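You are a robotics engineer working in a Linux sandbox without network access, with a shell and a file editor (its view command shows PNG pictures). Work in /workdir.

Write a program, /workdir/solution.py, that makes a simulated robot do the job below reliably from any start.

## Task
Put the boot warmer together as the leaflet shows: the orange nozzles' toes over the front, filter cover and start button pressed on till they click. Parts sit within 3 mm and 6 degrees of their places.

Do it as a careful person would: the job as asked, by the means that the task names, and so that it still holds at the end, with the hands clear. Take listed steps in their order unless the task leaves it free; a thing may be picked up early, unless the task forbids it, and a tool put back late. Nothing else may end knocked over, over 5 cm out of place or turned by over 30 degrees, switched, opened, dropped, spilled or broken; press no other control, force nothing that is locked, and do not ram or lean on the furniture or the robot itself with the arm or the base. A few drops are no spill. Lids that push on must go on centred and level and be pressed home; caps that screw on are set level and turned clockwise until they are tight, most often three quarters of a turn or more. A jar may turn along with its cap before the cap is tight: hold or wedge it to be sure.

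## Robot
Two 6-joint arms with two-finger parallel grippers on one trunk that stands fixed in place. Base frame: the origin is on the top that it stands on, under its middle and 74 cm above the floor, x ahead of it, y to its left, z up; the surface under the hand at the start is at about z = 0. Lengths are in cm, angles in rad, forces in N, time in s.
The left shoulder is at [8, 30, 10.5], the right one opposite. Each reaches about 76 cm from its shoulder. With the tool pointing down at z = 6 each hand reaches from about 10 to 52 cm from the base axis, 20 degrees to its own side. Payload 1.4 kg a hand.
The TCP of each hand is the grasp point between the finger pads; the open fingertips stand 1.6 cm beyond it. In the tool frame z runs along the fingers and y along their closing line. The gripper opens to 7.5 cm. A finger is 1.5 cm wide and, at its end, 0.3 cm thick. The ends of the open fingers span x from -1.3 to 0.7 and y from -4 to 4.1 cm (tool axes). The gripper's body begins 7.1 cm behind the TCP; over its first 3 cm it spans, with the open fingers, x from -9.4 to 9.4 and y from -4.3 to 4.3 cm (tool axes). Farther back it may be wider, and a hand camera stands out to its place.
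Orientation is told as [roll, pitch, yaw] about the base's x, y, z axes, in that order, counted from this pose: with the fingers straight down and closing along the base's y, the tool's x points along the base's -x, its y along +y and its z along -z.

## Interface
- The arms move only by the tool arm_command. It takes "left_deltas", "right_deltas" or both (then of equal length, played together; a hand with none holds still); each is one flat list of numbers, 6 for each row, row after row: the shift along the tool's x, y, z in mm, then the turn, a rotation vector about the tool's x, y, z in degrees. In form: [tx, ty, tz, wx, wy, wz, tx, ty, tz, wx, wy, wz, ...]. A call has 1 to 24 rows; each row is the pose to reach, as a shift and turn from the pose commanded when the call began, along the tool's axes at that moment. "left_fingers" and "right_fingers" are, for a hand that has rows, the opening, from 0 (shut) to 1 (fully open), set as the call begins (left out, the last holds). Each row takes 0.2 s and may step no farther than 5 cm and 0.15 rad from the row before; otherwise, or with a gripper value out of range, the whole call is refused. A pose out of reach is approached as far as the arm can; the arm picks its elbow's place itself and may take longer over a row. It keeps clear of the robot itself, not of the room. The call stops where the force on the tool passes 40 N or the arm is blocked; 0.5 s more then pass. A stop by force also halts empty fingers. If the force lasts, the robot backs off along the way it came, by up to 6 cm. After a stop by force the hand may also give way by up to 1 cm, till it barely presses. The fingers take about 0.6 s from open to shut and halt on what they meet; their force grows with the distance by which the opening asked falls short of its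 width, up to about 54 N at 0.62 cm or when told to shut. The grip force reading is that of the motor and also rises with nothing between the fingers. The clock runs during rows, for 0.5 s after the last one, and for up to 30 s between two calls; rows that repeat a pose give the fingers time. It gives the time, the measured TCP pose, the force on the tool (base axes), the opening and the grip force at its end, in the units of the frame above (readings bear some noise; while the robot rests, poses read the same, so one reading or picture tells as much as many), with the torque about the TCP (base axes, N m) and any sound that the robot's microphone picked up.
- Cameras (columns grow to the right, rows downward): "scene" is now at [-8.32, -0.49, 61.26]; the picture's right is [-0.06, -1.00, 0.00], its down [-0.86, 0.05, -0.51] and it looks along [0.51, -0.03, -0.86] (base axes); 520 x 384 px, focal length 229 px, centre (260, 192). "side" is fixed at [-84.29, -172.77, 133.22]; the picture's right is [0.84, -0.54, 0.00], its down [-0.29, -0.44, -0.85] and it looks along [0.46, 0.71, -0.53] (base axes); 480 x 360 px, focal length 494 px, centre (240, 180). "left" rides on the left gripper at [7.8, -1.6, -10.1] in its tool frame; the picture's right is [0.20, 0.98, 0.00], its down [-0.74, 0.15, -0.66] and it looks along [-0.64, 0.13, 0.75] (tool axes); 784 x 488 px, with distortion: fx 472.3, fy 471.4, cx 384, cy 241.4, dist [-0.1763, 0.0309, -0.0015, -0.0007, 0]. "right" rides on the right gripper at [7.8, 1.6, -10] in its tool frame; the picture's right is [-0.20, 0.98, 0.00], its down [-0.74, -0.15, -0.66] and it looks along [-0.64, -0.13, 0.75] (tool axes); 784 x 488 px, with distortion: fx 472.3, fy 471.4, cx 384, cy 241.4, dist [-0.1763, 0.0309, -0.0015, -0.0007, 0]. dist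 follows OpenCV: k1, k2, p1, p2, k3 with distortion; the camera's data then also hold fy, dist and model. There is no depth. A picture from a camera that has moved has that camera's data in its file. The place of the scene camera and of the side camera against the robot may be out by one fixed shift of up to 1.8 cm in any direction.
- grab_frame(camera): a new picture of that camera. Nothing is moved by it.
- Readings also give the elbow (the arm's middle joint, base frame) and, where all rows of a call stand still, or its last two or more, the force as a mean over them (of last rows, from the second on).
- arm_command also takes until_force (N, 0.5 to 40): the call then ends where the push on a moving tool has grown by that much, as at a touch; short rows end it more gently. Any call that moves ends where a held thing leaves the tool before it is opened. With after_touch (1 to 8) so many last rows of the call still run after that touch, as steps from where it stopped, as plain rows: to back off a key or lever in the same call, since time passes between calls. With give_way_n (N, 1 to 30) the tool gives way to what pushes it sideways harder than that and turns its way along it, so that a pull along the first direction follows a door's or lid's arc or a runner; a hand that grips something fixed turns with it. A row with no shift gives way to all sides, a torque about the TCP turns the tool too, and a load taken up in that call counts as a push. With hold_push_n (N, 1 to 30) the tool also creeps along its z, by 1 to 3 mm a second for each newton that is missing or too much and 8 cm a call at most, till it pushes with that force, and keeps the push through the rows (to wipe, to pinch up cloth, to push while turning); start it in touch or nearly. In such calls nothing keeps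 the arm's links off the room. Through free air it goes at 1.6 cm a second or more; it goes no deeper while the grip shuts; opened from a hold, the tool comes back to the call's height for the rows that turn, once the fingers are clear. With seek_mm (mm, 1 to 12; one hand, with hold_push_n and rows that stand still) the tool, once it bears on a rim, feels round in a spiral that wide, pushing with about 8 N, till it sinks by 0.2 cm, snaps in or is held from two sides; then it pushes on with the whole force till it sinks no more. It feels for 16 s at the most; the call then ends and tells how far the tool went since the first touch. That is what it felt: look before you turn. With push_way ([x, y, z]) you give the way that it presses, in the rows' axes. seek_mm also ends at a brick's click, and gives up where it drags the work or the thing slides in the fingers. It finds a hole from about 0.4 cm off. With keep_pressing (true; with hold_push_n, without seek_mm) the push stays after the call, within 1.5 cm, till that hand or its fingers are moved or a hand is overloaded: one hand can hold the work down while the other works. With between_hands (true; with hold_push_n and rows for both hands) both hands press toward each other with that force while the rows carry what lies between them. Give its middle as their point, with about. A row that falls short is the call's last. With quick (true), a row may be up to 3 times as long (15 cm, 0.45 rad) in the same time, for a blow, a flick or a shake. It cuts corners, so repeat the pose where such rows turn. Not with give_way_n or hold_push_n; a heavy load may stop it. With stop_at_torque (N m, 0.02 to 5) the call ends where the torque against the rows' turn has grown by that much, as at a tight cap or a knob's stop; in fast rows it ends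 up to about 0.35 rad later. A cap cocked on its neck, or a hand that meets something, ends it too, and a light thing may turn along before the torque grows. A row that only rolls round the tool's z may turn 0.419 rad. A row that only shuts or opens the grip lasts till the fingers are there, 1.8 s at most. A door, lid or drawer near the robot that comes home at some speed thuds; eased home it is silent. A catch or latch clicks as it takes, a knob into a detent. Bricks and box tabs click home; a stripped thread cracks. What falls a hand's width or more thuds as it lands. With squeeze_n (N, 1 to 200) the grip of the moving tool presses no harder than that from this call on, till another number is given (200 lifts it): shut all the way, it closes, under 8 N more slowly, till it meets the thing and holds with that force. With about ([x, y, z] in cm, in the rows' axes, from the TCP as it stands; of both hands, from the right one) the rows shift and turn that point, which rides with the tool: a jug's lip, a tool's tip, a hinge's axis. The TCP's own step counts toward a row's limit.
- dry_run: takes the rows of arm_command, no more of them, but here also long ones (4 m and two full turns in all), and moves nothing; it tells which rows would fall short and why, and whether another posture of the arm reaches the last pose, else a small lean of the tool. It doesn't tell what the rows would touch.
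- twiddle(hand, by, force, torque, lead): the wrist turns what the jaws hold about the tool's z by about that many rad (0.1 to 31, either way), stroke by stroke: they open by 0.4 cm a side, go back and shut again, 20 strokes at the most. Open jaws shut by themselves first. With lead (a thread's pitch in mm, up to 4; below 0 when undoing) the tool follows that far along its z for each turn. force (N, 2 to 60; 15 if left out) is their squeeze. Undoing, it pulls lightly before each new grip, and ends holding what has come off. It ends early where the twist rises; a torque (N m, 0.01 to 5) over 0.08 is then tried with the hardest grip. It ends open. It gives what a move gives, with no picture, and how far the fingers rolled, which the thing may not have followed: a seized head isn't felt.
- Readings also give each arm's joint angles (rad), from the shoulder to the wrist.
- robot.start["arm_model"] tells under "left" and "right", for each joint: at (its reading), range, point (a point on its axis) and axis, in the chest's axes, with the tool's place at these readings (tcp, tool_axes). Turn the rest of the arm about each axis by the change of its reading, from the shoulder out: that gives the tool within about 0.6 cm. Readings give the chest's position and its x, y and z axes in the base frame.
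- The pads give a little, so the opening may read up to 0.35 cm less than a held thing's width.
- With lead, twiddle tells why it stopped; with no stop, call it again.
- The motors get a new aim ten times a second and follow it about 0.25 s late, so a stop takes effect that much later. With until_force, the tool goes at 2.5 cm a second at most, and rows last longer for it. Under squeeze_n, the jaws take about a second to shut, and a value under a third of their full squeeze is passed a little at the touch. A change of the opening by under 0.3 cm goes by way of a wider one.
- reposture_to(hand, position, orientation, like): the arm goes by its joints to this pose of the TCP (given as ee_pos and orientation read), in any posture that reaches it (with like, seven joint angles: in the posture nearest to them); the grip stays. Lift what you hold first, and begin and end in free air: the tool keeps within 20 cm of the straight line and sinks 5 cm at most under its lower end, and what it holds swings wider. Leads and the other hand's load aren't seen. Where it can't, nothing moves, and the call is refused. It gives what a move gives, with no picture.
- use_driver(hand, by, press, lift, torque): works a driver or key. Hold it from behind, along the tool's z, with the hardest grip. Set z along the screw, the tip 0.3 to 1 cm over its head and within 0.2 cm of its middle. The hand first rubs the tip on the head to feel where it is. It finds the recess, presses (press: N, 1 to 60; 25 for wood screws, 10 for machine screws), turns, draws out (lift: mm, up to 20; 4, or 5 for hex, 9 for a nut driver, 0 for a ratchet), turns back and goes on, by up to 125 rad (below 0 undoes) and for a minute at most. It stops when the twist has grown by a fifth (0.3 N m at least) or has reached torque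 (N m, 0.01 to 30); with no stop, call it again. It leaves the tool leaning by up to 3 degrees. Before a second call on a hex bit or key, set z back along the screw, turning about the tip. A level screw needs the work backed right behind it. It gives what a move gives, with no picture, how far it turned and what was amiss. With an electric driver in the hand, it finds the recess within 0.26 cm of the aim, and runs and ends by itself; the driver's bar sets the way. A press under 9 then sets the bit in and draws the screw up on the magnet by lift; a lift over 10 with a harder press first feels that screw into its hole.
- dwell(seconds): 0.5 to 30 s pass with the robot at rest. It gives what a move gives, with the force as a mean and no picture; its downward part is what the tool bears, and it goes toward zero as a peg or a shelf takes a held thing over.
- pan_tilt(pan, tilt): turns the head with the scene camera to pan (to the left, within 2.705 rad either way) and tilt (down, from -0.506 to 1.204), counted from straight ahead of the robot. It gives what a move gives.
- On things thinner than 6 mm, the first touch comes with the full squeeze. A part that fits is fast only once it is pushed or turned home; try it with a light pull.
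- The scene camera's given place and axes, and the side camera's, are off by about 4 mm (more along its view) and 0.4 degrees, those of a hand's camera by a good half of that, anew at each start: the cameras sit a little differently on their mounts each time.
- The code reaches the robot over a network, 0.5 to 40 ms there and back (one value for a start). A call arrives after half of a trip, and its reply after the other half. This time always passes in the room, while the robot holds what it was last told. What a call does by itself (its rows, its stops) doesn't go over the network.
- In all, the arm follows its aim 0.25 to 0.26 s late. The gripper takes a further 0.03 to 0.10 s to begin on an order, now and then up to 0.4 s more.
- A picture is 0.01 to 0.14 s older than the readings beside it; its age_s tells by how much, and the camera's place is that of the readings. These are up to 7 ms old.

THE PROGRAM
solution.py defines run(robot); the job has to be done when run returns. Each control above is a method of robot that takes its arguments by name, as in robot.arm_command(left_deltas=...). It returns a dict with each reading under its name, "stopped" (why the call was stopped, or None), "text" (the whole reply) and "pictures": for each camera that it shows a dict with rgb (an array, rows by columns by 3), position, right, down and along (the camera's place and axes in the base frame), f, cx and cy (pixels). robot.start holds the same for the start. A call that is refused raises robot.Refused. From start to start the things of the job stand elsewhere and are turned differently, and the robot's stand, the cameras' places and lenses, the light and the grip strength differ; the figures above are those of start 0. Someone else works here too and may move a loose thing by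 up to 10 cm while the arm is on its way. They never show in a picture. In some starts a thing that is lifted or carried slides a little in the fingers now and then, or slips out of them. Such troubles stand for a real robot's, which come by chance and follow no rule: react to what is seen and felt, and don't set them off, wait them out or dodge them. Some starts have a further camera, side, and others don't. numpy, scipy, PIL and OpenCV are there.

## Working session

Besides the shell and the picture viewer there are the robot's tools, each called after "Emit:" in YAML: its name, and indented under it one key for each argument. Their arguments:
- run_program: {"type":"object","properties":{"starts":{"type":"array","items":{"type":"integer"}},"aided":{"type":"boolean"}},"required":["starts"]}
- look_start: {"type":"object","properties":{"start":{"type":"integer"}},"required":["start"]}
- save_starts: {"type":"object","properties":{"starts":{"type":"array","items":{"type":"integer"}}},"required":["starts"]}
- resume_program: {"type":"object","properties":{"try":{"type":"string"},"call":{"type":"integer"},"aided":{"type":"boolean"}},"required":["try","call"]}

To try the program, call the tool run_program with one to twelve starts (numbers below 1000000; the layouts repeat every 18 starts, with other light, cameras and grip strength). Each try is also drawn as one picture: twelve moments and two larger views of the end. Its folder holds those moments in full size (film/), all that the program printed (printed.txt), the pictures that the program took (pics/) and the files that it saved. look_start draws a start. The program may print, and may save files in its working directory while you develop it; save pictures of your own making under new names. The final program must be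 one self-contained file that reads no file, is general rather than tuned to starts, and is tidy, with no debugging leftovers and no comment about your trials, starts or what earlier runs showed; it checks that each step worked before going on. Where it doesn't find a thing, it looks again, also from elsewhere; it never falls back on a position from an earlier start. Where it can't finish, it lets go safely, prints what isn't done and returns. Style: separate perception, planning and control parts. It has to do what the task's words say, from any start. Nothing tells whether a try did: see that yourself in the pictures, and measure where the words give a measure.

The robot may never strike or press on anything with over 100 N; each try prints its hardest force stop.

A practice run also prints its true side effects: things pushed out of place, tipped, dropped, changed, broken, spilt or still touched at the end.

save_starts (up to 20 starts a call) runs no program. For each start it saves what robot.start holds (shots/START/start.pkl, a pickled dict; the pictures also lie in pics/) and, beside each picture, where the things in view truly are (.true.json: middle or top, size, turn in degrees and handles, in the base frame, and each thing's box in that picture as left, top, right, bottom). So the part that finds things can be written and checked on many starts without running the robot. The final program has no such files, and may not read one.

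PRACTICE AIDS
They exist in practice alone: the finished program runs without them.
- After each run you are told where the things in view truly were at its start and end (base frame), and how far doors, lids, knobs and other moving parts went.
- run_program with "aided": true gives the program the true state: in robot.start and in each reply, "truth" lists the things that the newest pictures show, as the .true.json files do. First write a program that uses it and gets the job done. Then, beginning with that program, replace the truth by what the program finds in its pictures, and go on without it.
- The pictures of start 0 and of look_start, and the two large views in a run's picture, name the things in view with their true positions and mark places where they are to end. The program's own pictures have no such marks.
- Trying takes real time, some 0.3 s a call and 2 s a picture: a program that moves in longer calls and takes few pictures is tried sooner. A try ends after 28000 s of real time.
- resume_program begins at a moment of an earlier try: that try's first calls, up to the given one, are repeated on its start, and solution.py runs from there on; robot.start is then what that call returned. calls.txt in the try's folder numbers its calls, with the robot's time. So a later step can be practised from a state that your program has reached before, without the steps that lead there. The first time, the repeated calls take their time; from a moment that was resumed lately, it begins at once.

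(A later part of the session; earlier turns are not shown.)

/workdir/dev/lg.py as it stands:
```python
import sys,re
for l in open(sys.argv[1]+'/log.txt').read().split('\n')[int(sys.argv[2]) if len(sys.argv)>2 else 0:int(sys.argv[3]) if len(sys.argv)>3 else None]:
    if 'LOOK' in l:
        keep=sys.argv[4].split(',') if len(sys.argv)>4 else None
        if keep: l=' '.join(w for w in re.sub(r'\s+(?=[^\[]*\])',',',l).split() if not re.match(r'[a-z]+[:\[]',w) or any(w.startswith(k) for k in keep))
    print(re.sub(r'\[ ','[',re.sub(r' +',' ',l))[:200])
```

Emit:
run_program:
  starts: [30,19]
  aided: true

```text
start 30: the program ran to its end; ended at 658 s after 418 calls; force stops 0; side effects: none; picture: runs/012_start30/film.png
truly, at the start (base frame, cm): boot warmer base middle [35.0, 16.4, 3.6], turned -91.0 degrees; drip pan middle [37.8, 36.9, 0.8], turned 0.0 degrees; long grey tube middle [58.1, 56.1, 5.2], turned -117.0 degrees; long grey tube middle [52.0, 45.2, 5.2], turned 42.0 degrees; long grey tube middle [48.0, 10.3, 5.2], turned 87.0 degrees; long grey tube middle [42.2, -3.2, 5.2], turned -1.0 degrees; short black tube middle [49.2, 23.7, 3.7], turned 102.0 degrees; orange boot nozzle middle [18.4, 39.3, 3.2], turned -108.0 degrees; teal glove nozzle middle [32.8, 46.9, 3.4], turned -116.0 degrees; short black tube middle [13.9, -3.7, 3.7], turned 76.0 degrees; orange boot nozzle middle [39.2, -12.8, 3.2], turned -115.0 degrees; teal glove nozzle middle [33.2, -4.3, 3.4], turned -131.0 degrees; air filter middle [25.4, -3.5, 1.6], turned 119.0 degrees; cedar cartridge middle [14.6, 16.2, 1.6], turned -101.0 degrees; filter cover middle [33.8, -21.5, 1.9], turned 17.0 degrees; start button middle [39.3, 55.4, 0.9], turned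 -67.0 degrees
truly, at the end (base frame, cm): boot warmer base middle [35.0, 16.4, 3.6], turned -91.0 degrees; drip pan middle [39.2, 16.3, 5.8], turned -91.0 degrees; long grey tube middle [39.1, 5.5, 10.6], turned -140.0 degrees; long grey tube middle [39.4, 27.1, 10.6], turned 23.0 degrees; long grey tube middle [39.3, 19.9, 10.6], turned 90.0 degrees; long grey tube middle [39.2, 12.7, 10.6], turned 36.0 degrees; short black tube middle [39.2, 5.4, 17.6], turned 160.0 degrees; orange boot nozzle middle [38.0, 5.4, 22.6], turned -91.0 degrees; teal glove nozzle middle [39.4, 19.8, 17.3], turned -174.0 degrees; short black tube middle [39.3, 27.1, 17.6], turned 147.0 degrees; orange boot nozzle middle [38.0, 27.0, 22.6], turned -90.0 degrees; teal glove nozzle middle [39.2, 12.7, 17.3], turned -118.0 degrees; air filter middle [30.4, 25.5, 6.6], turned 166.0 degrees; cedar cartridge middle [30.3, 21.1, 6.6], turned -110.0 degrees; filter cover middle [30.3, 23.4, 6.9], turned 88.0 degrees; start button middle [29.9, 6.9, 5.9], turned -145.0 degrees
The boot warmer is put together.

start 19: the program ran to its end; ended at 816 s after 499 calls; force stops 0; side effects: none; picture: runs/012_start19/film.png
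truly, at the start (base frame, cm): boot warmer base middle [34.3, 18.4, 3.6], turned 167.0 degrees; drip pan middle [41.3, 38.7, 0.8], turned -2.0 degrees; long grey tube middle [46.4, 48.1, 5.2], turned 176.0 degrees; long grey tube middle [14.7, 61.9, 5.2], turned 14.0 degrees; long grey tube middle [48.3, -5.2, 5.2], turned 18.0 degrees; long grey tube middle [34.6, 2.4, 5.2], turned -92.0 degrees; short black tube middle [33.5, 64.7, 3.7], turned 137.0 degrees; orange boot nozzle middle [21.3, 42.4, 3.2], turned -68.0 degrees; teal glove nozzle middle [22.6, 51.0, 3.4], turned -91.0 degrees; short black tube middle [30.8, -21.3, 3.7], turned -166.0 degrees; orange boot nozzle middle [26.0, -14.6, 3.2], turned -104.0 degrees; teal glove nozzle middle [41.5, -7.2, 3.4], turned -170.0 degrees; air filter middle [20.1, 1.4, 1.6], turned -96.0 degrees; cedar cartridge middle [48.1, 1.0, 1.6], turned 35.0 degrees; filter cover middle [44.5, -21.5, 1.9], turned 173.0 degrees; start button middle [26.0, 57.4, 0.9], turned -128.0 degrees
truly, at the end (base frame, cm): boot warmer base middle [34.3, 18.4, 3.6], turned 167.0 degrees; drip pan middle [33.4, 14.4, 5.8], turned -13.0 degrees; long grey tube middle [29.8, 15.1, 10.6], turned 119.0 degrees; long grey tube middle [43.9, 11.9, 10.6], turned -84.0 degrees; long grey tube middle [22.8, 16.7, 10.6], turned 50.0 degrees; long grey tube middle [36.9, 13.5, 10.6], turned -77.0 degrees; short black tube middle [43.9, 11.9, 17.6], turned 82.0 degrees; orange boot nozzle middle [44.2, 13.2, 22.6], turned 168.0 degrees; teal glove nozzle middle [29.9, 15.0, 17.3], turned 180.0 degrees; short black tube middle [22.8, 16.8, 17.6], turned -165.0 degrees; orange boot nozzle middle [23.0, 18.0, 22.6], turned 169.0 degrees; teal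 glove nozzle middle [37.0, 13.5, 17.3], turned -150.0 degrees; air filter middle [44.3, 21.1, 6.6], turned -42.0 degrees; filter cover middle [42.1, 21.6, 6.9], turned -13.0 degrees; start button middle [26.1, 25.4, 5.9], turned 163.0 degrees; green lace peg middle [31.2, -52.2, 1.4], turned -90.0 degrees
truly, parts that move: light switch rocker turns from -7 (shut) to 7 (open) degrees: 7 at the start, 7 to 7 on the way, 7 at the end
Setback: the orange nozzle has not stayed in its place.
The orange nozzle is not in its place.
The boot warmer is put together.
```

```bash
cd /workdir
cat > dev/sm.py <<'E'
import sys,re
for run in sys.argv[1:]:
    print('==',run); n=0
    for i,l in enumerate(open(run+'/log.txt')):
        l=re.sub(r' +',' ',l.strip()).replace('[ ','[')
        if l.startswith(('TRANSFER','SETBACK','misfit','FOUND')) or 'heard' in l or 'stopped' in l: print(i,l[:210] if 'heard' not in l else l[:8]+l[l.index('F ['):])
E
python3 dev/sm.py runs/012_start30 runs/012_start19; ls -la --time-style=full-iso runs/012_start*/log.txt runs/012_start*/ck/2.pkl runs/012_start*/ck/4.pkl 2>/dev/null
```

```text
== runs/012_start30
8 FOUND base[35.8 15.4 3.4]t0 leafl[65.3 14.2 12.5]t0 pan[38.6 36. 0.8]t0 teal[33.8 -5.4 3.4]t0 teal[33.6 46.1 3.4]t0 butto[40.1 54.5 0.8]t0 grey[42.9 -4.3 5.1]t0 cedar[15.1 15.5 1.6]t0 cover[34.2 -22.8 1.9]t0 or
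24 TRANSFER drip pan left at [38.5 36.4 -0. ] -> slot [39.7 15.7 5. ] lean 0 tilt 10 wide 7.5 cost 1.6 real 65s
41 misfit drip pan 0.02 0.15 0.3
48 TRANSFER air filter left at [25.7 -3.9 -0. ] -> slot [30.9 25.1 5.4] lean 0 tilt 20 wide 5.4 cost 0.0 real 119s
76 misfit air filter 0.09 0.37 0.7
84 TRANSFER cedar cartridge left at [15.2 15.8 -0. ] -> slot [30.9 20.5 5.4] lean 0 tilt 20 wide 4.6 cost 0.1 real 197s
101 misfit cedar cartridge 0.09 0.27 0.2
108 TRANSFER filter cover right at [34. -22.2 -0. ] -> slot [30.9 22.9 5.3] lean 0 tilt 50 wide 7.5 cost 0.4 real 237s
129 misfit filter cover 0.02 0.53 0.3
143 #130 218F [2 0 2] o0.0 g20 {'heard': 'snap'}
148 TRANSFER start button left at [40.1 54.8 0. ] -> slot [30.5 6.4 5.2] lean 0 tilt 10 wide 5.0 cost 0.0 real 312s
169 misfit start button 0.02 0.25 0.5
183 #166 277F [0 0 14] o0.0 g14 {'heard': 'snap'}
189 TRANSFER grey tube left at [48.5 9.7 0. ] -> slot [39.8 19.4 5.4] lean 0 tilt 20 wide 6.2 cost 0.0 real 382s
207 misfit grey tube 0.05 0.07 0.3
214 TRANSFER grey tube left at [52.7 44.6 -0. ] -> slot [39.9 26.6 5.4] lean 0 tilt 30 wide 6.2 cost 0.1 real 428s
232 misfit grey tube 0.03 0.04 0.0
239 TRANSFER grey tube left at [42.6 -3.8 0. ] -> slot [39.7 12.1 5.4] lean 0 tilt 30 wide 6.2 cost 0.1 real 473s
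256 misfit grey tube 0.05 0.10 0.3
263 TRANSFER grey tube left at [59. 55.4 -0. ] -> slot [39.6 4.9 5.4] lean 0 tilt 50 wide 6.2 cost 0.6 real 516s
294 misfit grey tube 0.01 0.05 0.4
302 TRANSFER teal nozzle left at [33.5 46.4 -0. ] -> slot [39.8 19.2 14. ] lean 0 tilt 30 wide 6.2 cost 0.1 real 603s
317 misfit teal nozzle 0.01 -0.03 0.3
324 TRANSFER teal nozzle right at [33.5 -4.7 0. ] -> slot [39.7 12.3 13.9] lean 1 tilt 50 wide 6.2 cost 0.4 real 647s
341 misfit teal nozzle 0.09 0.12 0.5
348 TRANSFER black tube left at [14.2 -4. 0. ] -> slot [40. 26.7 14. ] lean 0 tilt 30 wide 6.2 cost 0.1 real 695s
367 misfit black tube 0.22 0.10 2.2
374 TRANSFER black tube left at [49.8 23.1 0. ] -> slot [39.6 4.9 14.1] lean 1 tilt 30 wide 6.2 cost 1.3 real 751s
392 misfit black tube 0.10 -0.01 2.2
399 TRANSFER orange nozzle left at [40.7 -13.8 -0. ] -> slot [39.9 26.5 19.6] lean 1 tilt 40 wide 5.7 cost 0.3 real 804s
418 misfit orange nozzle 0.03 -0.16 0.3
425 TRANSFER orange nozzle left at [20.3 38.5 0. ] -> table [19.6 -1.1 0. ] lean 0 tilt 15 wide 5.7 cost 3.7 real 864s
445 TRANSFER orange nozzle left at [19.6 -1.2 0. ] -> slot [39.5 5. 19.5] lean 1 tilt 50 wide 5.7 cost 0.6 real 906s
462 misfit orange nozzle 0.20 0.10 0.8
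== runs/012_start19
8 FOUND base[33.8 19.4 3.4]t0 leafl[63. 11.4 12.5]t0 pan[40.8 39.8 0.8]t0 teal[22. 52.4 3.4]t0 teal[40.8 -6.5 3.4]t0 cedar[47.5 1.8 1.6]t0 grey[46.1 49.3 5.1]t0 air[19.4 2.1 1.6]t0 grey[34. 3.1 5.1]t0 black[30.2 
11 FOUND MISSING ['orange nozzle', 'grey tube', 'black tube']
15 FOUND black[33.2 65.7 3.6]t0 grey[14.2 63. 5.2]t0 MISSING ['orange nozzle']
20 FOUND MISSING ['orange nozzle']
24 FOUND MISSING ['orange nozzle']
28 FOUND MISSING ['orange nozzle']
32 FOUND MISSING ['orange nozzle']
35 FOUND MISSING ['orange nozzle']
39 FOUND MISSING ['orange nozzle']
44 FOUND MISSING ['orange nozzle']
53 FOUND MISSING ['orange nozzle']
54 TRANSFER drip pan left at [41.1 39.1 -0. ] -> slot [33.1 14.7 5. ] lean 0 tilt 10 wide 7.5 cost 0.2 real 154s
73 misfit drip pan 0.07 0.00 0.2
80 FOUND MISSING ['orange nozzle']
81 misfit drip pan 0.02 -0.06 3.2
82 misfit drip pan 0.02 -0.06 3.2
83 TRANSFER cedar cartridge left at [47.9 1.4 -0. ] -> slot [39.7 22.4 5.4] lean 0 tilt 20 wide 4.6 cost 0.5 real 200s
101 misfit cedar cartridge 0.09 0.44 0.2
108 FOUND MISSING ['orange nozzle']
109 misfit drip pan 0.31 -0.39 2.1
110 misfit drip pan 0.31 -0.39 2.1
111 TRANSFER air filter left at [19.7 1.6 -0. ] -> slot [43.8 21.4 5.4] lean 0 tilt 20 wide 5.4 cost 0.0 real 245s
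129 misfit air filter 0.25 0.33 0.7
136 FOUND MISSING ['orange nozzle']
137 misfit drip pan 0.32 -0.41 2.2
138 misfit drip pan 0.32 -0.41 2.2
139 TRANSFER filter cover right at [44.1 -21.2 -0. ] -> table [23.5 -3. 0. ] lean 0 tilt 15 wide 7.5 cost 3.1 real 289s
159 FOUND MISSING ['orange nozzle']
160 misfit drip pan 0.26 -0.32 1.9
161 misfit drip pan 0.26 -0.32 1.9
162 TRANSFER filter cover left at [23.5 -3.1 -0. ] -> slot [41.7 22. 5.3] lean 0 tilt 10 wide 7.5 cost 0.0 real 325s
184 misfit filter cover 0.15 0.35 0.3
192 FOUND orang[25.4 -14.3 3.2]t0 MISSING []
193 misfit drip pan 0.20 -0.23 1.2
194 misfit drip pan 0.20 -0.23 1.2
200 #160 307F [-2 1 6] o0.0 g0 {'heard': 'snap'}
206 misfit drip pan 0.21 -0.23 1.1
207 misfit drip pan 0.21 -0.23 1.1
208 TRANSFER start button left at [25.4 57.9 -0. ] -> slot [25.6 25.7 5.2] lean 0 tilt 10 wide 5.0 cost 0.0 real 400s
229 misfit start button 0.05 0.12 0.6
237 misfit drip pan 0.20 -0.16 0.7
238 misfit drip pan 0.20 -0.16 0.7
245 #197 364F [0 -1 12] o0.0 g12 {'heard': 'snap'}
251 misfit drip pan 0.20 -0.17 0.7
252 misfit drip pan 0.20 -0.17 0.7
253 TRANSFER grey tube left at [14.1 62.4 -0. ] -> slot [43.4 12.4 5.4] lean 0 tilt 20 wide 6.2 cost 0.0 real 479s
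270 misfit grey tube 0.18 0.21 0.2
277 misfit drip pan 0.20 -0.17 0.7
278 misfit drip pan 0.20 -0.17 0.7
279 TRANSFER grey tube left at [34.1 2.8 -0. ] -> slot [36.4 14. 5.4] lean 0 tilt 20 wide 6.2 cost 0.0 real 525s
295 misfit grey tube 0.19 0.01 0.3
302 TRANSFER grey tube left at [45.9 48.5 0. ] -> slot [29.3 15.5 5.4] lean 0 tilt 20 wide 6.2 cost 0.0 real 570s
318 misfit grey tube 0.22 -0.01 0.3
325 TRANSFER grey tube right at [47.8 -4.8 0. ] -> slot [22.2 17. 5.4] lean 0 tilt 30 wide 6.2 cost 0.1 real 616s
344 misfit grey tube 0.12 0.09 0.2
352 TRANSFER teal nozzle left at [41. -6.8 -0. ] -> slot [36.4 13.9 13.9] lean 0 tilt 30 wide 6.2 cost 0.1 real 671s
369 misfit teal nozzle 0.03 -0.01 0.2
376 TRANSFER teal nozzle left at [22. 51.5 0. ] -> slot [29.3 15.5 13.9] lean 0 tilt 20 wide 6.2 cost 0.2 real 717s
393 misfit teal nozzle 0.08 0.01 0.2
401 TRANSFER black tube left at [32.9 65.1 -0. ] -> slot [43.4 12.3 13.9] lean 0 tilt 30 wide 6.2 cost 0.2 real 769s
418 misfit black tube 0.10 0.06 0.3
425 TRANSFER black tube right at [30.3 -21.1 -0. ] -> slot [22.3 17.1 14. ] lean 0 tilt 40 wide 6.2 cost 0.6 real 817s
442 misfit black tube 0.12 0.22 0.3
449 FOUND butto[25.3 25.7 6. ]t0 MISSING []
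450 TRANSFER orange nozzle left at [21.8 43.4 0. ] -> table [34.6 40.9 0. ] lean 0 tilt 0 wide 5.7 cost 4.1 real 879s
470 misfit start button 0.11 0.03 2.7
471 misfit start button 0.11 0.03 2.7
472 TRANSFER orange nozzle left at [34.7 40.7 0. ] -> slot [43.2 12.5 19.4] lean 0 tilt 40 wide 7.5 cost 0.9 real 915s
488 misfit orange nozzle 0.17 0.24 0.7
495 misfit start button 0.09 0.02 2.7
496 misfit start button 0.09 0.02 2.7
497 TRANSFER orange nozzle left at [26.7 -14.6 -0. ] -> table [28.9 -11.6 0. ] lean 0 tilt 30 wide 5.7 cost 4.4 real 967s
516 misfit start button 0.07 0.00 2.9
517 misfit start button 0.07 0.00 2.9
518 TRANSFER orange nozzle right at [29. -11.9 -0. ] -> slot [22.2 17.2 19.5] lean 0 tilt 50 wide 5.7 cost 0.7 real 1007s
550 misfit orange nozzle 0.23 0.18 1.1
554 misfit orange nozzle 0.13 0.09 4.2
555 SETBACK the orange nozzle has not stayed in its place
559 misfit start button 0.03 -0.06 3.5
560 misfit start button 0.03 -0.06 3.5
561 misfit black tube 0.23 0.15 3.3
562 misfit black tube 0.23 0.15 3.3
563 misfit orange nozzle 0.13 0.09 4.1
566 misfit orange nozzle 0.17 0.23 5.8
568 TRANSFER orange nozzle right at [22. 16.9 19.6] -> slot [22. 17.1 19.4] lean 4 tilt 70 wide 5.7 cost 1.5 real 1100s
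598 misfit orange nozzle 0.21 0.05 0.5
605 misfit start button 0.05 -0.07 3.4
606 misfit start button 0.05 -0.07 3.4
-rw-r--r-- 1 agent agent 48849 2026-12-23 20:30:49.041931467 +0000 runs/012_start19/ck/4.pkl
-rw-r--r-- 1 agent agent 67593 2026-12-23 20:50:18.800009390 +0000 runs/012_start19/log.txt
-rw-r--r-- 1 agent agent 48849 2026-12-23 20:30:49.633613589 +0000 runs/012_start30/ck/4.pkl
-rw-r--r-- 1 agent agent 55403 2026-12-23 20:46:45.005641893 +0000 runs/012_start30/log.txt
```

```bash
cd /workdir && wc -l src/*.py && ls dev runs
```

```text
   160 src/10_geometry.py
   363 src/20_models.py
   686 src/30_perception.py
   419 src/40_planning.py
   122 src/50_control.py
   369 src/60_job.py
  2119 total
dev:
__pycache__
ba0.py
ba1.pkl
ba1.py
ba2.py
ba2_1.0.pkl
ba2_1.6.pkl
ba2_2.2.pkl
cal0.py
cal1.py
cams0.pkl
cand.pkl
col.py
dbg.py
ex.py
fba.py
fing.py
fitdim.py
kin.py
leaf.py
lg.py
mont.py
o1.6.txt
o1.txt
o2.2.txt
p0.txt
p1.txt
rd.py
rect.py
scenecams.pkl
sm.py
sol.py
t_b.py
t_btn.py
t_cand.py
t_det.py
t_lag.py
t_p2.py
t_p3.py
t_plan.py
t_rob.py
vis.py
ws.py

runs:
002_start7
003_start7
004_start7
005_start7
006_start7
007_start7
008_start12
009_start12
010_start12
011_start12
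012_start19
012_start30
```

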